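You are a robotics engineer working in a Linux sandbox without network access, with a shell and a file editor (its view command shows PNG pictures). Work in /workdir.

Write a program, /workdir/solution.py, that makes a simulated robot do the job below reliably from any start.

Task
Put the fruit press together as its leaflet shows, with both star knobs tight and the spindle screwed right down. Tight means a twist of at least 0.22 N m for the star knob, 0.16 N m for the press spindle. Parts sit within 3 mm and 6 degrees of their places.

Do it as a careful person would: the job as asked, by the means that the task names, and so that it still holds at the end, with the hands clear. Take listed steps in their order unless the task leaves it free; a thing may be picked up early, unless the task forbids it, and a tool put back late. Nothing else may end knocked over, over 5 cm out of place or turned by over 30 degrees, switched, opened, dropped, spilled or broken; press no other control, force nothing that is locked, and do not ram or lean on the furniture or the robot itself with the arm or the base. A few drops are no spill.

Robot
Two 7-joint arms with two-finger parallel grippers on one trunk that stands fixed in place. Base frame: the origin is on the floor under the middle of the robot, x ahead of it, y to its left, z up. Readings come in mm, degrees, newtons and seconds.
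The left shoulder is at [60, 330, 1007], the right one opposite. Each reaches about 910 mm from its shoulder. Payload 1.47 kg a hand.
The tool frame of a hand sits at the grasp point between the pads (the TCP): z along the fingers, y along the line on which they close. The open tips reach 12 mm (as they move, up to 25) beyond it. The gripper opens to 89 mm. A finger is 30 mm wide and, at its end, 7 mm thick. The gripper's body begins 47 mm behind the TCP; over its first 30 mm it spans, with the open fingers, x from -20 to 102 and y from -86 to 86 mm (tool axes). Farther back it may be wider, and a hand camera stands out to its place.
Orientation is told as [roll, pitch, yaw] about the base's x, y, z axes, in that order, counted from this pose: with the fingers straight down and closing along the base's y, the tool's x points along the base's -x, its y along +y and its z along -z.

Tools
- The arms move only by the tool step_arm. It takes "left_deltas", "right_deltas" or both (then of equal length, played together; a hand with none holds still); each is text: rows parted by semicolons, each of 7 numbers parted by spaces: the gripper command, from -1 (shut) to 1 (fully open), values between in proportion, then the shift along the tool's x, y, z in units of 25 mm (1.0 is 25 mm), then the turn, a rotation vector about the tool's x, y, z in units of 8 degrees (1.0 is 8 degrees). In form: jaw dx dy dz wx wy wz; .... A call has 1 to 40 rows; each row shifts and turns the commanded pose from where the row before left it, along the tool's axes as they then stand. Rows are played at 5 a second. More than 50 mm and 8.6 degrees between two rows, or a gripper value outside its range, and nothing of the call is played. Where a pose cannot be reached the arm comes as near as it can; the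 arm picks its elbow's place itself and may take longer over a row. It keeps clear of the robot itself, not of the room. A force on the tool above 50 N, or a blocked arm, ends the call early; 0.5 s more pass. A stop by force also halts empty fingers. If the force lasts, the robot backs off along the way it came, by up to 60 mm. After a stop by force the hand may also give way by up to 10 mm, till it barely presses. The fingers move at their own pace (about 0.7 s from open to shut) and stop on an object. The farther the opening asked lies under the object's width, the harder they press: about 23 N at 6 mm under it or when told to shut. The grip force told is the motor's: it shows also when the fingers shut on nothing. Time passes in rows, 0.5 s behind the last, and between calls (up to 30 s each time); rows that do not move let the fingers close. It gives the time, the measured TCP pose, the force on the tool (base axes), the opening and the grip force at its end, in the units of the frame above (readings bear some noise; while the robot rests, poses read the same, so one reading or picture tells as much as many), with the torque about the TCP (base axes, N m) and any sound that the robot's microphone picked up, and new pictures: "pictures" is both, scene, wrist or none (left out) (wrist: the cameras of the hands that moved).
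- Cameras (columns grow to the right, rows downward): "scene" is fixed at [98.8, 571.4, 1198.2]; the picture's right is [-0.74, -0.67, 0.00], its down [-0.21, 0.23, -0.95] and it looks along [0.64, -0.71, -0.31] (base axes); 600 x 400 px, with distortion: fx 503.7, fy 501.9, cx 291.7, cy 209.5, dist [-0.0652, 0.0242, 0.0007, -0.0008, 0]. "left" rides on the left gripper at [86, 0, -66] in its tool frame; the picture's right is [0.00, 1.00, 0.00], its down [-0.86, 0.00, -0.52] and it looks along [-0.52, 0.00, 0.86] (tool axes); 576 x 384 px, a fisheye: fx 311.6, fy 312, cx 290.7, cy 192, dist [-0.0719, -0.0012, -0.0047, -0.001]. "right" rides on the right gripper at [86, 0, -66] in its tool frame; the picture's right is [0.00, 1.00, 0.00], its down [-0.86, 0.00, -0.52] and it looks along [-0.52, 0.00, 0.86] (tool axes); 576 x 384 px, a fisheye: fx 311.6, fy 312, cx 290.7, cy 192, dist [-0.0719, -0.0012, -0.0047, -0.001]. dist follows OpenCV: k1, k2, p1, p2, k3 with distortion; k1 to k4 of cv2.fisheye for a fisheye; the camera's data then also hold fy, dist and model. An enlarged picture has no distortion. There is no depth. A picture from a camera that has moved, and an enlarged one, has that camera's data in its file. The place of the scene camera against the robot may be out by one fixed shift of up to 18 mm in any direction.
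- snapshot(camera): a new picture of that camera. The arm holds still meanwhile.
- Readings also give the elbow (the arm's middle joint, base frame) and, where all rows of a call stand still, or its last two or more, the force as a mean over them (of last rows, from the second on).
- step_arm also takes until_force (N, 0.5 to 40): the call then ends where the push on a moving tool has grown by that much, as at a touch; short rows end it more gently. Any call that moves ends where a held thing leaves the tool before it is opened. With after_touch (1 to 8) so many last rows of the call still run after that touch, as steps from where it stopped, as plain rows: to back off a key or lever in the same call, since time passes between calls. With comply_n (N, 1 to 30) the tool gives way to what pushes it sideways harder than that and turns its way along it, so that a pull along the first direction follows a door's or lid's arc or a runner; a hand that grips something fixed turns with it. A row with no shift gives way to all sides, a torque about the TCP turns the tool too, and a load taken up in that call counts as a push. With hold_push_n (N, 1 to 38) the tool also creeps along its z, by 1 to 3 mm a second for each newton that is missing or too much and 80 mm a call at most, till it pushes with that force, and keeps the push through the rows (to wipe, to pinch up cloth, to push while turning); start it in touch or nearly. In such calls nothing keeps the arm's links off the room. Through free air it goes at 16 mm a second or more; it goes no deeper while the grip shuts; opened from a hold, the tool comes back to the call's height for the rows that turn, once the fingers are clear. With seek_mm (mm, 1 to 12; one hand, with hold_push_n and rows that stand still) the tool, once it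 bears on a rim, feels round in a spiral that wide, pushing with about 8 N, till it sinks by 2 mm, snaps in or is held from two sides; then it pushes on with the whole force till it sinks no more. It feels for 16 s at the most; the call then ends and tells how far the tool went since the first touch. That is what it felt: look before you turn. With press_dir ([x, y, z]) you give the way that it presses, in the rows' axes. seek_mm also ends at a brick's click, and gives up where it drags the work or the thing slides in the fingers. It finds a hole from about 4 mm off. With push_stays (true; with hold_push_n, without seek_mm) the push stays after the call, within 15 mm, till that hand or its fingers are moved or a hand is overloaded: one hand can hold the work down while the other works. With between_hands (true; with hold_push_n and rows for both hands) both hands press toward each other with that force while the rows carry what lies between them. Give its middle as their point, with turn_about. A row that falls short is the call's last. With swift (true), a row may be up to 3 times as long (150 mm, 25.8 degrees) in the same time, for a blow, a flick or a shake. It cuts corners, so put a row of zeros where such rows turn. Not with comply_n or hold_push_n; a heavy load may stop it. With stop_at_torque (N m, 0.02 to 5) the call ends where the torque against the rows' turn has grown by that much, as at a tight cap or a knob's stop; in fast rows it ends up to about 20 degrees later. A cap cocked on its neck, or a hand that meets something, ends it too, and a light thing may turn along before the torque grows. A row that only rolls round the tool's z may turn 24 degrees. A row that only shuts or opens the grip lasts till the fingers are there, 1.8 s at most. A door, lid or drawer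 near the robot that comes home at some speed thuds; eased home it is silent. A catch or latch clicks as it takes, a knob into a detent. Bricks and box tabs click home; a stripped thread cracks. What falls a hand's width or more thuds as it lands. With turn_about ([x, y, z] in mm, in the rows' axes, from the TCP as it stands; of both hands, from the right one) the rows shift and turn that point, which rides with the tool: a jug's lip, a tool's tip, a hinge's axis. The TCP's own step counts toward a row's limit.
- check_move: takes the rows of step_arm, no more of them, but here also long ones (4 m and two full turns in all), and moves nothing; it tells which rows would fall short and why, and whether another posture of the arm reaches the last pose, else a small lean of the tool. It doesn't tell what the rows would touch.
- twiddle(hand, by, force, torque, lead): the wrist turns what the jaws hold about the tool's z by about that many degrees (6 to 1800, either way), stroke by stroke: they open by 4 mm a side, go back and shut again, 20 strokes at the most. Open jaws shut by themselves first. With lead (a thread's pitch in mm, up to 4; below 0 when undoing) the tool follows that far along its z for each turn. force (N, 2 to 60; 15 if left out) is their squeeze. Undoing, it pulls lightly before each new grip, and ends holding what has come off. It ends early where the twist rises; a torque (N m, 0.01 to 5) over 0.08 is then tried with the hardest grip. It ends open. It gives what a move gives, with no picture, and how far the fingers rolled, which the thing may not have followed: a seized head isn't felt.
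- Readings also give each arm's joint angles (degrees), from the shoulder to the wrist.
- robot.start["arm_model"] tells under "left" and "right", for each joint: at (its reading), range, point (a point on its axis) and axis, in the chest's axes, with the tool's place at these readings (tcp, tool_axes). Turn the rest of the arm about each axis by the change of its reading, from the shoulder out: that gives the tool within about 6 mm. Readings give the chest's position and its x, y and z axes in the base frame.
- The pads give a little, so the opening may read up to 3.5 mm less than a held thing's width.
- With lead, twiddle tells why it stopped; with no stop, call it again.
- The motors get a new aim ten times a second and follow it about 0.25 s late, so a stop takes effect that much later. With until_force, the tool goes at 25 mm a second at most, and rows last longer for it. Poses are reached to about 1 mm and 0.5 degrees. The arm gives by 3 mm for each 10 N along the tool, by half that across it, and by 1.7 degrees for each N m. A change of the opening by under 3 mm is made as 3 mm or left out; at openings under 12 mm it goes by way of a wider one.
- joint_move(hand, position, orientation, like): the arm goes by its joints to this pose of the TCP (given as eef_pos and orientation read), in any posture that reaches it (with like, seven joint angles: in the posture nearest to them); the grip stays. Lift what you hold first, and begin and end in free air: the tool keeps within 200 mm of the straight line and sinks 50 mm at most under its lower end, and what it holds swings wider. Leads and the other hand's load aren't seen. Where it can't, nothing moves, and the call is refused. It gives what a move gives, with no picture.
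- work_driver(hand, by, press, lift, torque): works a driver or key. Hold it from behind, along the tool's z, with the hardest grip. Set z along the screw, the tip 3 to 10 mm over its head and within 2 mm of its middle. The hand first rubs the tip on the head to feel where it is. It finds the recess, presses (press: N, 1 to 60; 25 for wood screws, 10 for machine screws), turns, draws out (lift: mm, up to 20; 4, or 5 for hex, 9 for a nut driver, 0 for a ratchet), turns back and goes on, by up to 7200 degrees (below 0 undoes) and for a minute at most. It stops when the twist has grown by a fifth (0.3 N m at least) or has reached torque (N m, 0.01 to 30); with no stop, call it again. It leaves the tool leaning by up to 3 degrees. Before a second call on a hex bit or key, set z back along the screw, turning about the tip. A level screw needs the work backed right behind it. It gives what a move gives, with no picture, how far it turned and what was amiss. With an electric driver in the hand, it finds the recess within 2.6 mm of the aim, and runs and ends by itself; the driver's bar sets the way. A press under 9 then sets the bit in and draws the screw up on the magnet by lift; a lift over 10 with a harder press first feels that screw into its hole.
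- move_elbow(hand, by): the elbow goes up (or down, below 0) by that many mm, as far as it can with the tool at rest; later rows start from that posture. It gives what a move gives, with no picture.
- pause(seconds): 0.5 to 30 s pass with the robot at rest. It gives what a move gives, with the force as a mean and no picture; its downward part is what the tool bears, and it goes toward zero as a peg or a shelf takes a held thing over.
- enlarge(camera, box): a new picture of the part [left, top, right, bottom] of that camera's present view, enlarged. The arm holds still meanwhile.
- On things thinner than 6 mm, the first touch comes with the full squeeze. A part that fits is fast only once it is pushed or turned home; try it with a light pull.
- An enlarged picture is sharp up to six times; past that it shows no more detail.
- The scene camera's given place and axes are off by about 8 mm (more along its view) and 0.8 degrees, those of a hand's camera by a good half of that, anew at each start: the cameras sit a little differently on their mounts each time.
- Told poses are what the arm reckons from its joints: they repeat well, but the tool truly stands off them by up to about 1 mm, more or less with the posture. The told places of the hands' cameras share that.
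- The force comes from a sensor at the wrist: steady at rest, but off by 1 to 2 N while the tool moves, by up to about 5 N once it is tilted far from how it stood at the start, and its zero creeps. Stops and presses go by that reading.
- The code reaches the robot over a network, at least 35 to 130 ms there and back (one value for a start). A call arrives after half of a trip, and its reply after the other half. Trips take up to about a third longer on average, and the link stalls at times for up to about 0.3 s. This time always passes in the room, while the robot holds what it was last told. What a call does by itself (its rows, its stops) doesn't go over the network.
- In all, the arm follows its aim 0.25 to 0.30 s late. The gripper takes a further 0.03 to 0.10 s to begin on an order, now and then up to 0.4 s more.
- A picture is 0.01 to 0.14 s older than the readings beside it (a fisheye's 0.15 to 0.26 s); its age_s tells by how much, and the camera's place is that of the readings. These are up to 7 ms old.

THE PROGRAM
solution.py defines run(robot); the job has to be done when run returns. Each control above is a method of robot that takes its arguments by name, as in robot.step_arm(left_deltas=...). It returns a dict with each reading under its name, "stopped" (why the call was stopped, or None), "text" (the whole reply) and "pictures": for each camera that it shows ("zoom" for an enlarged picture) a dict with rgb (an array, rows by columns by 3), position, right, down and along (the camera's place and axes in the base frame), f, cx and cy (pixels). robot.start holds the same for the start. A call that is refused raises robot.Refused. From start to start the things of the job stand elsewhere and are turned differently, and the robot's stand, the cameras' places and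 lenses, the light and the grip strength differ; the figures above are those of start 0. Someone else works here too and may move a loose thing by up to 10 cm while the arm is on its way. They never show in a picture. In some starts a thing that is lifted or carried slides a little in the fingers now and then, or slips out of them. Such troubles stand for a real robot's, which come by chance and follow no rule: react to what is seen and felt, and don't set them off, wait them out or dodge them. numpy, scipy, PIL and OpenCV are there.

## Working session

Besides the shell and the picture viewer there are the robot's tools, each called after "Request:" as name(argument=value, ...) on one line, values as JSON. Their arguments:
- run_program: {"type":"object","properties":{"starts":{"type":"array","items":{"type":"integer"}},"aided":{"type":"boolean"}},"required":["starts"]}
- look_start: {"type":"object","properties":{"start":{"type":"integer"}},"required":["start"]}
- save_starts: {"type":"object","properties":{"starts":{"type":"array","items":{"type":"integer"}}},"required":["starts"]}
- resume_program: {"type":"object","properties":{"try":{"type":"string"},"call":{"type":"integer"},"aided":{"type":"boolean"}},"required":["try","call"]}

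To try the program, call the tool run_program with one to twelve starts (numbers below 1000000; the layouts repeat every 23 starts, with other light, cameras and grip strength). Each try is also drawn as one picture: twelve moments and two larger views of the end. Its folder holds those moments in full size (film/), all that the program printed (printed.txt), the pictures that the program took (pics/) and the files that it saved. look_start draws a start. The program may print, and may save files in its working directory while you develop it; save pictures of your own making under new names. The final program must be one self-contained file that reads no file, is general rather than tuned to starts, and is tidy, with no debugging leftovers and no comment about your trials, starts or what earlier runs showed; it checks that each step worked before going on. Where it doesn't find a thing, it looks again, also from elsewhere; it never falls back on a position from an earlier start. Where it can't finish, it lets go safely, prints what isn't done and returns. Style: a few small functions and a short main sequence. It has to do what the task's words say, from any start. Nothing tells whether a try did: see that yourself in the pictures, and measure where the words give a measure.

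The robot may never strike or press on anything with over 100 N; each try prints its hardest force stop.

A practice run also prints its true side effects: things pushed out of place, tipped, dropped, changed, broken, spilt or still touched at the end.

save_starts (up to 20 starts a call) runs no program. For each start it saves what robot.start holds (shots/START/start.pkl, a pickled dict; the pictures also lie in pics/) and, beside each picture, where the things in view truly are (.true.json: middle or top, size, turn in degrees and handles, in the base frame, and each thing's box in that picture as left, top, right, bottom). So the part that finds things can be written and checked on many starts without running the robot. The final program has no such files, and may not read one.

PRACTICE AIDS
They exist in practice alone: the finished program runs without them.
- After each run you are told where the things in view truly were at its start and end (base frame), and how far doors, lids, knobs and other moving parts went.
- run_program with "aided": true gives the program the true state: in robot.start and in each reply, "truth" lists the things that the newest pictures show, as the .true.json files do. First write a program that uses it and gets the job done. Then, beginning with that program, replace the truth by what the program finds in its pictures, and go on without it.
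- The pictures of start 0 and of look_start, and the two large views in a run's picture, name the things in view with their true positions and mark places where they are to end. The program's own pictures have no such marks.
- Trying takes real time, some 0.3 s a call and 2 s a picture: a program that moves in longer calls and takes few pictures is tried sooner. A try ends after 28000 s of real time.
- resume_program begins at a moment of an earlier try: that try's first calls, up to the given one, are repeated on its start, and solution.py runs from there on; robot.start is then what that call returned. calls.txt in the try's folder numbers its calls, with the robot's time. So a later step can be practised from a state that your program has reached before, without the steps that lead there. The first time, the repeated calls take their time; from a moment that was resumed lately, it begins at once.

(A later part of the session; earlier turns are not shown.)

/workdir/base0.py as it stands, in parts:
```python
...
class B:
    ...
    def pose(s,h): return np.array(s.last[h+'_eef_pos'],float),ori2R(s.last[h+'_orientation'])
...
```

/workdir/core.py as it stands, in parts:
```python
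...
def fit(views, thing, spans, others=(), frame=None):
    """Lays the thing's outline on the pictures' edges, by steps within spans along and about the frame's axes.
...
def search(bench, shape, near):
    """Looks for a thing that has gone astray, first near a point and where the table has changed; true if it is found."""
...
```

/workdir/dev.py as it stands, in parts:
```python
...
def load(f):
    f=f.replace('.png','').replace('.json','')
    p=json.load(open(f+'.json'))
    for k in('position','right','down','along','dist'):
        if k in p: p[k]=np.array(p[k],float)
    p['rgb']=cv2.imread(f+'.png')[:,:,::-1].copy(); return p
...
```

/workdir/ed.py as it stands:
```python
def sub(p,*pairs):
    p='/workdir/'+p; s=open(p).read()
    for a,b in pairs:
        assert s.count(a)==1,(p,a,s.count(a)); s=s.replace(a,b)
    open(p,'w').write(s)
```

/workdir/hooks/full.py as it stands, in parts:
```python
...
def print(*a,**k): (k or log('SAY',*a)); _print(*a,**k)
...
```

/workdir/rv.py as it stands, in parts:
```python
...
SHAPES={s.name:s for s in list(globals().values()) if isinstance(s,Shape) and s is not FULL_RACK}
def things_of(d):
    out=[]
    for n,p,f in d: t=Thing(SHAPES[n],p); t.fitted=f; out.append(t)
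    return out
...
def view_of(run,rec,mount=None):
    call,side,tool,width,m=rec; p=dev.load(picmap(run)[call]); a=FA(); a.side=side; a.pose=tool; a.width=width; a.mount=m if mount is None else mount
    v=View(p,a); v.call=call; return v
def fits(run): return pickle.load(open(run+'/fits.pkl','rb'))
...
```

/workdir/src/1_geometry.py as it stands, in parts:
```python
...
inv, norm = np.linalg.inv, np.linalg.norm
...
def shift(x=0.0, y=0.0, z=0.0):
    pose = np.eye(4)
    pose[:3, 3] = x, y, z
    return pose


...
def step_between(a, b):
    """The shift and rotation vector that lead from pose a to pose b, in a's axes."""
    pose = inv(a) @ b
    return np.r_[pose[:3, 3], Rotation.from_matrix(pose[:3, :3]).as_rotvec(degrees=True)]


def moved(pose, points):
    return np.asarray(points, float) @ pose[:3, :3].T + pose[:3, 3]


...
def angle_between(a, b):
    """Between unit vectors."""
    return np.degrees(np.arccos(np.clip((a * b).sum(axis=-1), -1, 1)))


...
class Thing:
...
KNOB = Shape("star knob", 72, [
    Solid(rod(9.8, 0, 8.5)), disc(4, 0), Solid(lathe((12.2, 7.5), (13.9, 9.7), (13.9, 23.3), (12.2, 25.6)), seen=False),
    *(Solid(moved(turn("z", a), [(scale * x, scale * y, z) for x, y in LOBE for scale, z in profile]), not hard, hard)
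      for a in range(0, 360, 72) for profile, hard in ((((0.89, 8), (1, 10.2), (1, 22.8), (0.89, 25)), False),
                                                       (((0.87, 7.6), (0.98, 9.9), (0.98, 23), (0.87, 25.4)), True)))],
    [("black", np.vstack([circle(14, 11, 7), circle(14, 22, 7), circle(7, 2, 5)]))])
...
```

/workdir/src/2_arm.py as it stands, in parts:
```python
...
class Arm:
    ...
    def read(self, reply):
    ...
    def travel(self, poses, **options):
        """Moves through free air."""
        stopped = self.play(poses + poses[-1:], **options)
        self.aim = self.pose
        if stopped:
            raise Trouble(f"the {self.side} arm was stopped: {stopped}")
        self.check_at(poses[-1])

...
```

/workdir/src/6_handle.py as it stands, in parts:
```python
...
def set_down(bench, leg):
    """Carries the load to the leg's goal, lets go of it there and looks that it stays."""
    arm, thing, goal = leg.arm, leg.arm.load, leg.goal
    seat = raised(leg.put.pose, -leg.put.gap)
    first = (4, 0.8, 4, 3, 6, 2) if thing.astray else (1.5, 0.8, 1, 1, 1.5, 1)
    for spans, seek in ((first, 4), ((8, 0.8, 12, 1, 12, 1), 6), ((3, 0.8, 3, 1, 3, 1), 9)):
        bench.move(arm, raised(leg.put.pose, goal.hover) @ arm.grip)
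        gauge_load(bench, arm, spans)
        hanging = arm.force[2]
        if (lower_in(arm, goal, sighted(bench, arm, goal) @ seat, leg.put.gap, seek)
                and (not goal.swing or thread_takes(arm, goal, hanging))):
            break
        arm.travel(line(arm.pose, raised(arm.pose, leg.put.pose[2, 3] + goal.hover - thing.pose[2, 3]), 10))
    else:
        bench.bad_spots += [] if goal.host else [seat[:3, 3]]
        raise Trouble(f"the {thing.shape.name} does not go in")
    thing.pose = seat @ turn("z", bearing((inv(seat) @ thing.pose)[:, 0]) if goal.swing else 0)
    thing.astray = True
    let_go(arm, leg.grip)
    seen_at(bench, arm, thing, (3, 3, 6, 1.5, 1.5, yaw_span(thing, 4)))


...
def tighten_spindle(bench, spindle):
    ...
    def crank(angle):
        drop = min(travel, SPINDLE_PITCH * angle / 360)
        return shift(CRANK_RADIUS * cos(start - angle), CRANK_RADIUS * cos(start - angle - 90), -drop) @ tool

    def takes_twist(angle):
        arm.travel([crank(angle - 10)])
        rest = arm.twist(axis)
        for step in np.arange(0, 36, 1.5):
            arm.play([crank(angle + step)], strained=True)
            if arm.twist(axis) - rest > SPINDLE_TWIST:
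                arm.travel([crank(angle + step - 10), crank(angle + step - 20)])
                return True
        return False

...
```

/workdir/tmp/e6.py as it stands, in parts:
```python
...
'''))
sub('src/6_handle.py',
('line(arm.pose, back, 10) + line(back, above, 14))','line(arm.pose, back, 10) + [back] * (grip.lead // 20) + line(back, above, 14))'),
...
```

View /workdir/tmp/f.png

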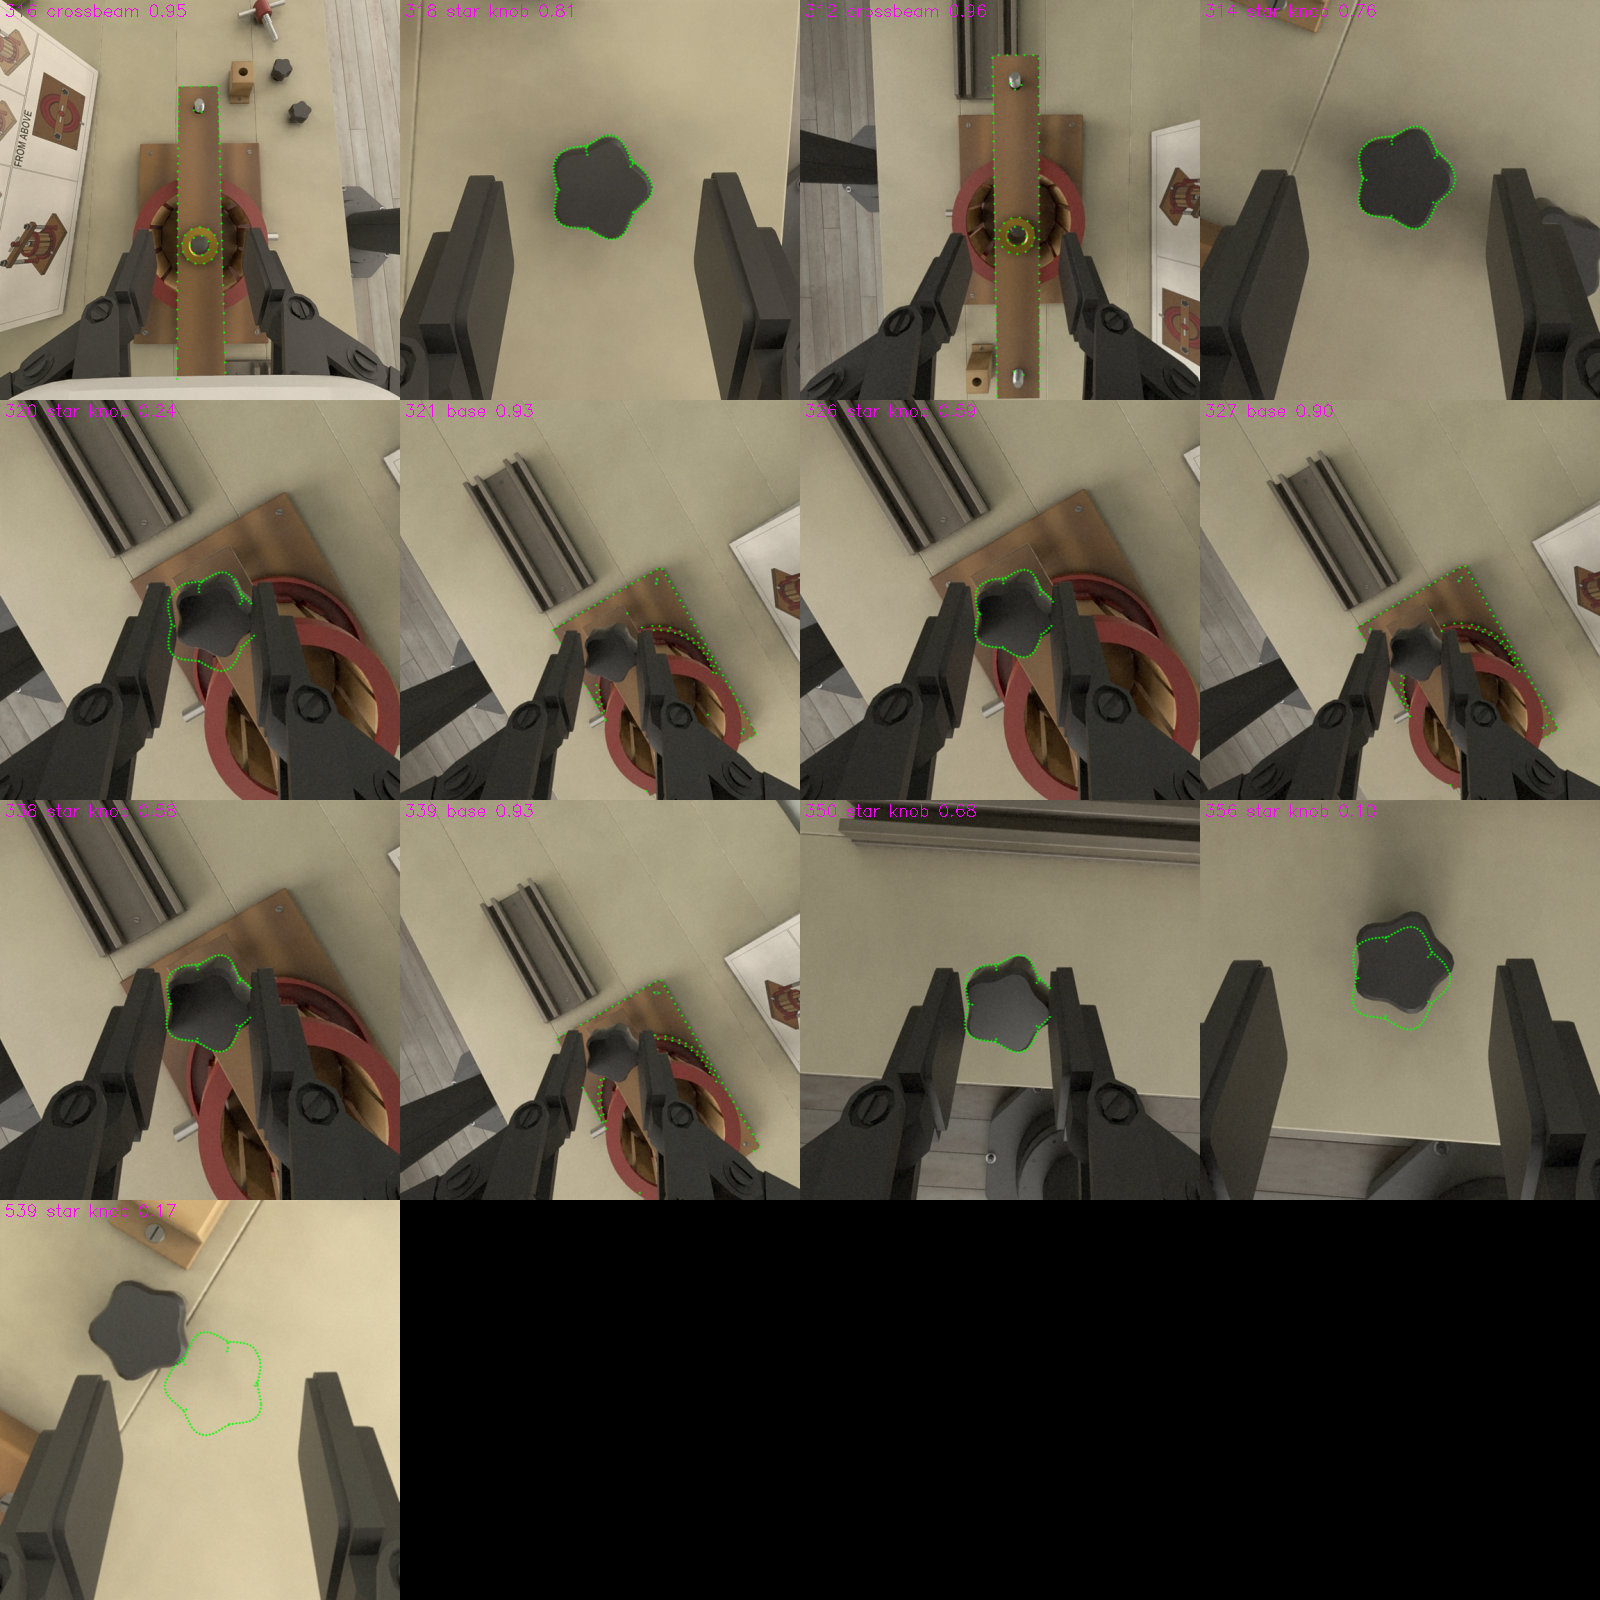

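```bash
cd /workdir; export OMP_NUM_THREADS=1 OPENBLAS_NUM_THREADS=1; cat > tmp/e7.py <<'E'
from ed import sub
sub('src/6_handle.py',
('arm.travel([crank(angle + step - 10), crank(angle + step - 20)])','arm.travel([crank(angle + step - 10), crank(angle + step - 20)], strained=True)'),
('((first, 4), ((8, 0.8, 12, 1, 12, 1), 6),','((first, 4), ((12, 0.8, 18, 1, 12, 1), 6),'))
E
PYTHONPATH=. python tmp/e7.py;  python build.py spy full drop; cat > t50.py <<'E'
from rv import *
import sys
for run,call,cs in (('022_start53',320,(320,326,338,350)),('021_start33',360,(360,372,384,396))):
    run='runs/'+run; F={f['views'][0][0]:f for f in fits(run) if len(f['views'])==1}
    f0=F[call]; grip=inv(f0['before'])@f0['views'][0][2]
    for c in cs:
        f=F[c]; v=view_of(run,f['views'][0]); tool=v.hand.pose
        for spans in ((1.5,.8,1,1,1.5,1),(8,.8,12,1,12,1),(12,.8,18,1,12,1),(12,.8,18,1,1,1),(12,.8,18,1,30,1)):
            m=fit([v],Thing(KNOB,tool@inv(grip)),spans,things_of(f['others']),tool)
            print(c,spans,'%.2f'%m.score,(moved(m.pose,KNOB.middle)-moved(tool@inv(grip),KNOB.middle)).round(1),step_between(tool,m.pose@grip).round(1))
E
python t50.py
```

```text
320 (1.5, 0.8, 1, 1, 1.5, 1) 0.24 [0.2 0.2 0. ] [ 0.2  0.   0.1 -0.   0.1  0. ]
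320 (8, 0.8, 12, 1, 12, 1) 0.56 [  0.4  -0.4 -11.9] [-4.3  0.5 10.5 -0.3 -4.7 -0. ]
320 (12, 0.8, 18, 1, 12, 1) 0.66 [  0.1  -1.1 -14.9] [-8.7  0.5 12.4 -0.3  0.9 -0. ]
320 (12, 0.8, 18, 1, 1, 1) 0.64 [  0.1  -1.1 -14.8] [-8.3  0.5 12.4 -0.3  0.  -0. ]
320 (12, 0.8, 18, 1, 30, 1) 0.73 [ -0.   -1.2 -15.4] [-9.9  0.5 12.7 -0.3  3.2 -0. ]
326 (1.5, 0.8, 1, 1, 1.5, 1) 0.22 [0.1 0.1 0. ] [ 0.1  0.   0.1 -0.   0.1  0. ]
326 (8, 0.8, 12, 1, 12, 1) 0.59 [  0.4  -0.4 -11.4] [-3.7  0.4 10.2 -0.3 -5.2 -0. ]
326 (12, 0.8, 18, 1, 12, 1) 0.62 [  0.   -1.1 -14.5] [-8.   0.5 12.2 -0.3  0.2 -0. ]
326 (12, 0.8, 18, 1, 1, 1) 0.61 [  0.   -1.1 -14.4] [-7.9  0.5 12.1 -0.3 -0.  -0. ]
326 (12, 0.8, 18, 1, 30, 1) 0.66 [ -0.   -1.2 -15. ] [-9.6  0.5 12.5 -0.3  3.2 -0. ]
338 (1.5, 0.8, 1, 1, 1.5, 1) 0.24 [0.1 0.  0. ] [ 0.1  0.1  0.  -0.   0.   0. ]
338 (8, 0.8, 12, 1, 12, 1) 0.52 [  0.7   0.4 -11.8] [-4.2  0.4 10.3 -0.3 -5.2 -0. ]
338 (12, 0.8, 18, 1, 12, 1) 0.66 [  0.6   0.  -14.8] [-8.5  0.5 12.3 -0.3  0.5 -0. ]
338 (12, 0.8, 18, 1, 1, 1) 0.67 [  0.6   0.  -14.7] [-8.2  0.5 12.2 -0.3  0.  -0. ]
338 (12, 0.8, 18, 1, 30, 1) 0.68 [  0.6  -0.  -15.1] [-9.2  0.5 12.5 -0.3  1.8  0. ]
350 (1.5, 0.8, 1, 1, 1.5, 1) 0.26 [ 0.1 -0.1  0. ] [ 0.1  0.1  0.  -0.   0.   0. ]
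350 (8, 0.8, 12, 1, 12, 1) 0.58 [  0.6  -0.4 -12.4] [-5.   0.4 10.6 -0.3 -4.4  0. ]
350 (12, 0.8, 18, 1, 12, 1) 0.75 [  0.3  -0.5 -15. ] [-9.4  0.4 12.3 -0.4  2.1  0.1]
350 (12, 0.8, 18, 1, 1, 1) 0.68 [  0.4  -0.5 -14.3] [-8.1  0.4 11.8 -0.3  0.   0. ]
350 (12, 0.8, 18, 1, 30, 1) 0.78 [  0.3  -0.5 -15.1] [-10.1   0.4  12.4  -0.4   3.7   0.1]
360 (1.5, 0.8, 1, 1, 1.5, 1) 0.48 [ 0.4  0.2 -0.2] [ 0.3 -0.1  0.3  0.   0.1  0. ]
360 (8, 0.8, 12, 1, 12, 1) 0.54 [-0.1  0.1 -1.6] [ 0.5 -0.1  1.5  0.  -2.8  0. ]
360 (12, 0.8, 18, 1, 12, 1) 0.64 [-0.5  0.2 -2. ] [-0.4 -0.2  1.8  0.1 -1.8  0. ]
360 (12, 0.8, 18, 1, 1, 1) 0.60 [-0.4  0.1 -1.9] [-1.  -0.2  1.7  0.1 -0.   0. ]
360 (12, 0.8, 18, 1, 30, 1) 0.77 [0.6 0.2 0.4] [  5.6  -0.    0.5  -0.  -12.8   0.1]
372 (1.5, 0.8, 1, 1, 1.5, 1) 0.49 [ 0.4  0.2 -0.2] [ 0.3 -0.   0.4  0.   0.1  0. ]
372 (8, 0.8, 12, 1, 12, 1) 0.55 [ 0.   0.  -1.4] [ 0.7 -0.   1.3  0.  -3.  -0. ]
372 (12, 0.8, 18, 1, 12, 1) 0.66 [-0.9  0.1 -2.3] [-0.8 -0.3  1.9  0.2 -1.9  0. ]
372 (12, 0.8, 18, 1, 1, 1) 0.61 [-0.8  0.1 -2.3] [-1.4 -0.3  1.9  0.1 -0.  -0. ]
372 (12, 0.8, 18, 1, 30, 1) 0.76 [0.5 0.2 0.4] [  5.4  -0.    0.4  -0.1 -12.3   0.1]
384 (1.5, 0.8, 1, 1, 1.5, 1) 0.44 [ 0.3  0.1 -0.2] [ 0.2 -0.   0.3 -0.   0.1  0.1]
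384 (8, 0.8, 12, 1, 12, 1) 0.53 [-0.   0.  -1.5] [ 0.4 -0.   1.4  0.  -2.6  0. ]
384 (12, 0.8, 18, 1, 12, 1) 0.54 [-0.1  0.1 -1.5] [ 0.6 -0.1  1.4  0.  -3.3  0. ]
384 (12, 0.8, 18, 1, 1, 1) 0.61 [-0.7  0.1 -2.4] [-1.5 -0.3  1.9  0.1 -0.  -0. ]
384 (12, 0.8, 18, 1, 30, 1) 0.74 [0.4 0.1 0.3] [  5.3  -0.    0.4  -0.1 -12.4   0.1]
396 (1.5, 0.8, 1, 1, 1.5, 1) 0.45 [ 0.2 -0.2 -0.2] [ 0.2 -0.   0.2 -0.   0.   0.1]
396 (8, 0.8, 12, 1, 12, 1) 0.58 [-0.1  0.2 -1.8] [ 0.5 -0.1  1.6  0.  -3.5  0. ]
396 (12, 0.8, 18, 1, 12, 1) 0.65 [ 0.2 -0.1 -0.6] [ 3.5 -0.1  1.  -0.  -9.2  0. ]
396 (12, 0.8, 18, 1, 1, 1) 0.59 [-0.1  0.5 -2.1] [-1.2 -0.2  1.8  0.1 -0.   0. ]
396 (12, 0.8, 18, 1, 30, 1) 0.50 [-0.3  0.  -4. ] [  3.7   0.2   4.3  -0.1 -14.1   0. ]
```

```bash
cd /workdir; export OMP_NUM_THREADS=1 OPENBLAS_NUM_THREADS=1; cat > t50.py <<'E'
from rv import *
import sys
for run,call,cs in (('022_start53',320,(320,326,338,350)),('021_start33',360,(360,372,384,396))):
    run='runs/'+run; F={f['views'][0][0]:f for f in fits(run) if len(f['views'])==1}
    f0=F[call]; grip=inv(f0['before'])@f0['views'][0][2]
    for c in cs:
        f=F[c]; v=view_of(run,f['views'][0]); tool=v.hand.pose
        for spans in ((8,.8,16,1,16,1),(10,.8,16,1,22,1)):
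            th=Thing(KNOB,tool@inv(grip)); m=fit([v],th,spans,things_of(f['others']),tool@shift(z=18)); th.pose=m.pose
            m2=fit([v],th,np.divide(spans,3),things_of(f['others']),tool@shift(z=18))
            for m in m,m2: print(c,spans,'%.2f'%m.score,(moved(m.pose,KNOB.middle)-moved(tool@inv(grip),KNOB.middle)).round(1),step_between(tool,m.pose@grip).round(1)[3:],end=' ')
            print()
E
python t50.py; python - <<'E'
import pickle,glob
import numpy as np
for run in sorted(glob.glob('runs/02[12]_*')):
    F=pickle.load(open(run+'/fits.pkl','rb'))
    g=[f for f in F if len(f['views'])==1 and abs(f['spans'][1]-.8)<.01] if 'spans' in F[0] else None
    if g is None: print(F[0].keys()); break
    print(run,*['%s%d:%.2f'%(f['shape'][-5:-2],f['views'][0][0],f['score']) for f in g if f['score']<.66 or f['spans'][0]>5])
E
```

```text
320 (8, 0.8, 16, 1, 16, 1) 0.64 [  0.1  -0.9 -14.7] [-0.1  2.9 -0. ] 320 (8, 0.8, 16, 1, 16, 1) 0.66 [  0.1  -1.1 -15.1] [-0.1  3.2 -0. ] 
320 (10, 0.8, 16, 1, 22, 1) 0.66 [  0.   -1.  -15.2] [-0.1  5.8  0. ] 320 (10, 0.8, 16, 1, 22, 1) 0.72 [  0.   -1.1 -15.5] [-0.1  6.1  0. ] 
326 (8, 0.8, 16, 1, 16, 1) 0.63 [  0.1  -1.  -14.5] [-0.1  3.6 -0. ] 326 (8, 0.8, 16, 1, 16, 1) 0.68 [ -0.   -1.2 -15. ] [-0.1  3.8 -0. ] 
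326 (10, 0.8, 16, 1, 22, 1) 0.66 [ -0.1  -1.1 -14.9] [-0.1  7.1  0. ] 326 (10, 0.8, 16, 1, 22, 1) 0.68 [ -0.   -1.2 -15.1] [-0.1  7.5  0. ] 
338 (8, 0.8, 16, 1, 16, 1) 0.63 [  0.7   0.1 -14.6] [-0.1  2.2 -0. ] 338 (8, 0.8, 16, 1, 16, 1) 0.67 [  0.6   0.  -15.1] [-0.1  2.3 -0. ] 
338 (10, 0.8, 16, 1, 22, 1) 0.66 [  0.6   0.1 -15.1] [-0.1  5.   0. ] 338 (10, 0.8, 16, 1, 22, 1) 0.69 [  0.6   0.  -15.4] [-0.1  5.1  0. ] 
350 (8, 0.8, 16, 1, 16, 1) 0.71 [  0.4  -0.5 -14.9] [-0.2  4.5  0.1] 350 (8, 0.8, 16, 1, 16, 1) 0.79 [  0.3  -0.5 -15.3] [-0.2  4.8  0.1] 
350 (10, 0.8, 16, 1, 22, 1) 0.74 [  0.4  -0.4 -15.2] [-0.2  6.3  0.1] 350 (10, 0.8, 16, 1, 22, 1) 0.76 [  0.3  -0.5 -15.4] [-0.2  6.7  0.1] 
360 (8, 0.8, 16, 1, 16, 1) 0.74 [0.6 0.2 0.3] [ -0.  -11.6   0.1] 360 (8, 0.8, 16, 1, 16, 1) 0.75 [0.6 0.2 0.4] [ -0.1 -12.5   0.1] 
360 (10, 0.8, 16, 1, 22, 1) 0.77 [0.6 0.2 0.7] [ -0.  -14.4   0.2] 360 (10, 0.8, 16, 1, 22, 1) 0.78 [0.6 0.2 0.7] [ -0.  -14.8   0.2] 
372 (8, 0.8, 16, 1, 16, 1) 0.75 [0.6 0.2 0.3] [ -0.1 -11.3   0.1] 372 (8, 0.8, 16, 1, 16, 1) 0.75 [0.6 0.2 0.4] [ -0.1 -12.1   0.1] 
372 (10, 0.8, 16, 1, 22, 1) 0.76 [0.6 0.2 0.4] [ -0.1 -12.3   0.1] 372 (10, 0.8, 16, 1, 22, 1) 0.78 [0.6 0.2 0.6] [ -0.1 -13.1   0.2] 
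384 (8, 0.8, 16, 1, 16, 1) 0.70 [0.4 0.1 0.2] [ -0.1 -11.1   0.1] 384 (8, 0.8, 16, 1, 16, 1) 0.71 [0.4 0.1 0.3] [ -0.1 -11.9   0.1] 
384 (10, 0.8, 16, 1, 22, 1) 0.71 [0.4 0.1 0.4] [ -0.1 -12.3   0.1] 384 (10, 0.8, 16, 1, 22, 1) 0.74 [0.5 0.1 0.5] [ -0.1 -13.1   0.2] 
396 (8, 0.8, 16, 1, 16, 1) 0.75 [ 0.2 -0.3  0.1] [ -0.  -12.3   0.1] 396 (8, 0.8, 16, 1, 16, 1) 0.78 [ 0.2 -0.3  0.2] [ -0.  -13.2   0.1] 
396 (10, 0.8, 16, 1, 22, 1) 0.63 [ 0.1  0.1 -0.7] [-0.  -9.6  0.1] 396 (10, 0.8, 16, 1, 22, 1) 0.70 [ 0.2 -0.1 -0.2] [ -0.  -11.6   0.1] 
runs/021_start31 sta115:0.62 sta214:0.65
runs/021_start33  kn360:0.48  kn372:0.61  kn384:0.64  kn396:0.63 ind675:0.38
runs/021_start34
runs/021_start37 sta131:0.65  kn329:0.64 ind558:0.49
runs/021_start39  kn368:0.65  kn504:0.66 ind618:0.34
runs/021_start42  kn367:0.61
runs/022_start49 sta91:0.61  kn317:0.65 ind531:0.54
runs/022_start53 pla256:0.56  kn320:0.24  kn326:0.59  kn338:0.58
runs/022_start54 lee345:0.58  kn383:0.55  kn594:0.79
runs/022_start56 sta127:0.52 sta142:0.65
runs/022_start58  kn370:0.58  kn488:0.62
runs/022_start60 ind579:0.57
```

```bash
cd /workdir; export OMP_NUM_THREADS=1 OPENBLAS_NUM_THREADS=1; cat > t51.py <<'E'
from rv import *
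import sys,re
for run in sorted(glob.glob('runs/02[12]_*'))[int(sys.argv[1])::2]:
    log=open(run+'/log.txt').read(); n=0
    for f in fits(run):
        if len(f['views'])==1 and abs(f['spans'][1]-.8)<.01:
            v=view_of(run,f['views'][0]); tool=v.hand.pose; sh=SHAPES[f['shape']]; th=Thing(sh,f['before']); O=things_of(f['others']); fr=tool@shift(z=18)
            a=fit([v],th,(1.5,.8,1,1,1.5,1),O,fr); b=fit([v],th,(8,.8,16,1,16,1),O,fr); b=fit([v],Thing(sh,b.pose),(2.5,.8,3,1,4,1),O,fr); n+=1
            d=moved(b.pose,sh.middle)-moved(a.pose,sh.middle); ang=angle_between(a.pose[:3,2],b.pose[:3,2])
            tr=re.search(r'\[%d\] +truth-fit (.*)'%v.call,log)
            if b.score>a.score+.07 or a.score<.5: print(run[5:],v.call,sh.name[-5:],'old %.2f a %.2f b %.2f'%(f['score'],a.score,b.score),d.round(1),'%.1f'%ang,'| old-a',(moved(f['after'],sh.middle)-moved(a.pose,sh.middle)).round(1),tr and tr.group(1)[:40],flush=True)
E
(python t51.py 0 > tmp/a0.txt 2>&1 &); python t51.py 1 > tmp/a1.txt 2>&1; sleep 20; cat tmp/a0.txt tmp/a1.txt | sort
```

```text
021_start31 115 stave old 0.62 a 0.70 b 0.84 [-0.2 -0.4 -2.7] 0.3 | old-a [-0.  0. -0.] [-1.1 1.1 1.6] tilt 0 vs 0.2 yaw -0.4
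021_start31 132 stave old 0.73 a 0.73 b 0.93 [ 0.6 -0.7 -3.1] 0.5 | old-a [ 0.1 -0.2 -0. ] [-0.2 1.7 2.0] tilt 1 vs 0.6 yaw -0.3
021_start31 199 stave old 0.70 a 0.66 b 0.81 [-0.4 -0.1 -0.8] 0.5 | old-a [ 0.  -0.   0.1] [0.6 -0.0 1.7] tilt 1 vs 0.2 yaw -0.1
021_start31 229 stave old 0.68 a 0.69 b 0.81 [-0.4 -0.7 -3.5] 0.7 | old-a [ 0. -0.  0.] [-0.9 0.3 0.5] tilt 0 vs 0.3 yaw 0.0
021_start31 66 stave old 0.85 a 0.86 b 0.99 [ 0.1 -0.  -2.2] 0.4 | old-a [ 0. -0.  0.] [-0.9 1.1 1.9] tilt 0 vs 0.3 yaw 0.1
021_start31 83 stave old 0.84 a 0.84 b 0.99 [-0.1 -0.2  2.6] 0.2 | old-a [-0. -0.  0.] [0.5 0.6 1.7] tilt 1 vs 0.2 yaw 0.7
021_start33 150 stave old 0.93 a 0.57 b 0.86 [-0.1 -0.2 -3. ] 0.2 | old-a [ 0.3 -0.3 -0.9] [-0.6 -0.5 0.5] tilt 1 vs 0.5 yaw -0.3
021_start33 360  knob old 0.48 a 0.49 b 0.75 [ 0.2 -0.   0.5] 12.2 | old-a [-0.  0.  0.] None
021_start33 372  knob old 0.61 a 0.57 b 0.75 [ 0.1 -0.   0.8] 11.9 | old-a [-1.2 -0.  -1.8] None
021_start33 396  knob old 0.63 a 0.62 b 0.78 [ 0.4 -1.2  2.8] 11.3 | old-a [ 0. -0.  0.] None
021_start33 63 stave old 0.84 a 0.84 b 1.00 [ 0.1 -0.2  2.4] 0.5 | old-a [ 0. -0.  0.] [0.5 0.2 2.3] tilt 1 vs 0.7 yaw 0.3
021_start33 675 indle old 0.38 a 0.46 b 0.59 [-0.2 -0.1  1.4] 1.9 | old-a [-0.1  0.1 -0.1] None
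021_start33 78 stave old 0.87 a 0.86 b 0.94 [-0.4  0.2 -2.9] 0.0 | old-a [ 0.1 -0.   0.1] [-0.3 0.8 -0.5] tilt 1 vs 0.7 yaw -0.1
021_start33 95 stave old 0.84 a 0.84 b 0.95 [-0.7  0.2  1. ] 0.9 | old-a [-0.1 -0.  -0. ] [0.3 0.3 -0.1] tilt 1 vs 0.5 yaw 0.0
021_start34 121 stave old 0.88 a 0.87 b 0.95 [ -1.1   0.  -12. ] 1.4 | old-a [0.3 0.  0. ] [-0.7 -0.1 -2.2] tilt 0 vs 0.2 yaw -0.6
021_start34 187 stave old 0.74 a 0.75 b 0.92 [ 0.5  0.4 -3.2] 0.7 | old-a [ 0.1 -0.1  0. ] [-0.9 -0.5 -0.8] tilt 1 vs 0.3 yaw -0.0
021_start34 46 stave old 0.87 a 0.87 b 0.99 [ 0.  -0.  -2.4] 0.3 | old-a [-0. -0.  0.] [-0.5 -0.3 -1.2] tilt 0 vs 0.2 yaw -0.2
021_start34 76 stave old 0.85 a 0.84 b 0.97 [-1.7 -3.2 -2.4] 4.5 | old-a [ 0.1  0.1 -0.1] [-0.5 -0.4 -1.3] tilt 0 vs 0.4 yaw -0.4
021_start34 91 stave old 0.72 a 0.77 b 0.91 [-0.3 -0.1 -1.2] 0.3 | old-a [-0.1 -0.3  0.1] [-0.0 -0.5 -0.7] tilt 0 vs 0.5 yaw -0.3
021_start37 131 stave old 0.65 a 0.69 b 0.90 [-0.1 -0.  -0.3] 0.1 | old-a [ 0. -0.  0.] [0.0 0.1 -0.1] tilt 0 vs 0.3 yaw -0.1
021_start37 161 stave old 0.91 a 0.72 b 0.89 [-0.   0.4 -2. ] 0.5 | old-a [ 0.1  0.1 -0. ] [0.4 0.3 0.2] tilt 0 vs 0.0 yaw -0.0
021_start37 329  knob old 0.64 a 0.65 b 0.73 [0.9 0.3 1.9] 1.0 | old-a [ 0. -0.  0.] None
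021_start37 50 stave old 0.85 a 0.85 b 0.96 [ 0.1 -0.  -2.3] 0.4 | old-a [-0.  0. -0.] [-0.1 -0.1 0.1] tilt 0 vs 0.1 yaw 0.1
021_start37 558 indle old 0.49 a 0.47 b 0.56 [-1.   0.3  0.4] 1.9 | old-a [ 0.1 -0.1  0. ] None
021_start37 67 stave old 0.84 a 0.85 b 0.95 [-0.1  0.2 -1. ] 0.2 | old-a [ 0. -0.  0.] [0.6 0.8 -0.2] tilt 1 vs 0.3 yaw 0.1
021_start39 115 stave old 0.82 a 0.83 b 0.93 [ 0.7 -0.5 -3. ] 1.4 | old-a [0. 0. 0.] [-0.7 -0.2 1.8] tilt 0 vs 0.4 yaw 0.1
021_start39 147 stave old 0.73 a 0.70 b 0.91 [-0.3 -0.1 -0.5] 0.3 | old-a [-0.  -0.1  0. ] [0.5 -0.6 2.0] tilt 1 vs 0.6 yaw 0.1
021_start39 504  knob old 0.66 a 0.65 b 0.76 [-0.5 -0.5 -0.5] 4.9 | old-a [ 0. -0.  0.] None
021_start39 604 indle old 0.71 a 0.65 b 0.77 [1.  0.7 0.8] 0.7 | old-a [ 0.3 -0.4 -0.5] None
021_start39 83 stave old 0.78 a 0.86 b 0.94 [-0.1  0.2 -1.3] 0.1 | old-a [-0.  -0.   0.1] [-0.4 -0.4 1.9] tilt 0 vs 0.6 yaw 0.3
021_start42 121 stave old 0.75 a 0.76 b 0.86 [-7.1  4.2 -6. ] 11.0 | old-a [0.1 0.  0. ] [0.2 0.7 0.6] tilt 0 vs 0.2 yaw 0.6
021_start42 46 stave old 0.88 a 0.89 b 0.98 [ 0.3  0.1 -1.4] 0.5 | old-a [ 0. -0.  0.] [-0.3 1.0 0.4] tilt 0 vs 0.3 yaw -0.2
021_start42 514  knob old 0.74 a 0.71 b 0.81 [0.1 0.2 0.7] 0.5 | old-a [0. 0. 0.] None
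021_start42 605 indle old 0.68 a 0.67 b 0.76 [-3.   2.7 -1. ] 5.2 | old-a [ 0.1 -0.1  0.1] None
022_start49 317  knob old 0.65 a 0.62 b 0.73 [-1.2 -1.  -4. ] 0.1 | old-a [0.  0.1 0.1] None
022_start49 76 stave old 0.82 a 0.82 b 0.98 [ 0.   0.2 -1.3] 0.4 | old-a [ 0. -0.  0.] [-0.0 -0.7 0.1] tilt 0 vs 0.4 yaw 0.4
022_start53 137 stave old 0.82 a 0.82 b 0.93 [-0.1 -0.1 -2.3] 0.1 | old-a [-0.  0.  0.] [-0.4 0.1 -0.3] tilt 0 vs 0.0 yaw 0.1
022_start53 201 stave old 0.79 a 0.79 b 0.93 [-0.6 -0.1 -7.1] 0.4 | old-a [ 0.   0.1 -0. ] [-0.3 -0.8 0.3] tilt 1 vs 0.4 yaw -0.7
022_start53 256 plate old 0.56 a 0.54 b 0.90 [ 0.5  0.  -4.3] 0.5 | old-a [ 0.   0.1 -0.1] [0.6 0.4 -3.8] tilt 1 vs 1.3 yaw -64.1
022_start53 320  knob old 0.24 a 0.24 b 0.72 [  0.1  -1.3 -14.9] 3.1 | old-a [0. 0. 0.] None
022_start53 326  knob old 0.59 a 0.21 b 0.71 [ -0.   -1.4 -14.8] 3.7 | old-a [  0.3  -0.5 -11.4] None
022_start53 338  knob old 0.58 a 0.59 b 0.70 [-0.1 -0.6 -2.8] 4.1 | old-a [-0.  -0.2 -0.5] None
022_start53 350  knob old 0.68 a 0.67 b 0.74 [-0.4 -0.1 -2.5] 5.7 | old-a [-0.  0. -0.] None
022_start53 77 stave old 0.85 a 0.85 b 0.96 [-0.3 -0.4 -2.6] 0.3 | old-a [-0.2 -0.3 -0. ] [-0.3 -0.5 -0.1] tilt 1 vs 0.9 yaw -0.1
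022_start54 209 stave old 0.78 a 0.78 b 0.90 [0.2 0.3 2.5] 0.2 | old-a [ 0.2  0.1 -0.2] [-1.0 -0.7 2.0] tilt 0 vs 0.4 yaw -0.4
022_start54 330 leeve old 0.73 a 0.73 b 0.88 [ 0.3 -0.3  1.8] 0.4 | old-a [-0. -0. -0.] [-0.2 0.5 2.3] tilt 0 vs 0.4 yaw -73.8
022_start54 345 leeve old 0.58 a 0.59 b 0.86 [0.5 0.1 2.3] 0.2 | old-a [ 0. -0.  0.] [-0.9 -235.7 -105.4] tilt 0 vs 0.2 yaw 6
022_start54 383  knob old 0.55 a 0.55 b 0.70 [-1.6 -0.5 -2.9] 1.7 | old-a [-0.  0.  0.] None
022_start54 63 stave old 0.84 a 0.83 b 1.00 [ 0.1 -0.3  3.7] 0.3 | old-a [ 0.3 -0.4 -0.2] [-0.8 -0.0 2.2] tilt 0 vs 0.3 yaw -0.4
022_start56 112 stave old 0.94 a 0.60 b 0.91 [-0.3  0.2 -1.6] 0.2 | old-a [ 0.1 -0.2  0. ] [-0.1 0.4 0.7] tilt 0 vs 0.3 yaw 0.3
022_start56 127 stave old 0.52 a 0.66 b 0.75 [ 0.1  0.2 -1.9] 0.5 | old-a [0.1 0.1 0.1] [1.0 0.2 -0.3] tilt 0 vs 0.7 yaw 0.3
022_start56 142 stave old 0.65 a 0.48 b 0.78 [ 0.3 -2.  -0.1] 2.6 | old-a [-0.1 -0.1  0.1] [0.8 0.6 0.3] tilt 0 vs 0.3 yaw -0.2
022_start56 95 stave old 0.82 a 0.82 b 0.96 [-1.4  0.8 -2.6] 2.2 | old-a [-0.  0. -0.] [-0.3 0.1 1.0] tilt 0 vs 0.4 yaw -0.4
022_start58 148 stave old 0.95 a 0.76 b 0.89 [-1.1  0.  -6.8] 2.0 | old-a [ 0.9 -0.5  0.2] [-0.9 -0.3 -0.9] tilt 179 vs 1.4 yaw -0.
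022_start58 239 stave old 0.74 a 0.64 b 0.89 [ 1.3  0.2 -3.9] 1.1 | old-a [ 0.6 -0.5  0.1] [0.4 0.6 -0.4] tilt 0 vs 0.4 yaw -0.4
022_start58 254 stave old 0.81 a 0.79 b 0.87 [ 0.9 -0.1  3.1] 0.3 | old-a [ 0.2  0.4 -0. ] [-0.1 0.4 0.6] tilt 1 vs 0.6 yaw -0.7
022_start58 307 plate old 0.75 a 0.75 b 0.87 [-0.  -0.3  2.3] 0.5 | old-a [ 0. -0.  0.] [-0.5 0.3 0.8] tilt 1 vs 0.4 yaw 83.2
022_start58 339 leeve old 0.77 a 0.79 b 0.86 [0.3 0.3 2. ] 0.3 | old-a [0. 0. 0.] [0.2 0.3 1.3] tilt 0 vs 0.2 yaw -71.3
022_start58 370  knob old 0.58 a 0.59 b 0.69 [0.1 0.1 0.5] 3.0 | old-a [-0.  0. -0.] None
022_start58 488  knob old 0.62 a 0.62 b 0.81 [1.  0.8 1.6] 0.3 | old-a [-0. -0. -0.] None
022_start58 61 stave old 0.82 a 0.82 b 0.92 [ 0.  -0.2 -0.2] 0.4 | old-a [0. 0. 0.] [-0.6 -0.1 0.4] tilt 0 vs 0.2 yaw 0.2
022_start58 76 stave old 0.90 a 0.88 b 0.97 [-1.1 -1.9 -0.5] 2.7 | old-a [-0.1 -0.2 -0. ] [-1.0 1.1 0.8] tilt 1 vs 0.4 yaw -0.4
022_start60 279 leeve old 0.79 a 0.79 b 0.93 [-0.4  0.6  1.7] 1.6 | old-a [-0. -0.  0.] [-0.0 0.4 2.2] tilt 1 vs 0.3 yaw -85.8
022_start60 579 indle old 0.57 a 0.54 b 0.74 [-1.5  0.7  1.2] 0.5 | old-a [-0.3  0.1 -0.1] None
022_start60 63 stave old 0.83 a 0.84 b 0.98 [ 0.2 -0.2 -1.2] 0.4 | old-a [ 0.  -0.   0.1] [-0.5 -0.2 1.6] tilt 1 vs 0.9 yaw 0.1
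```

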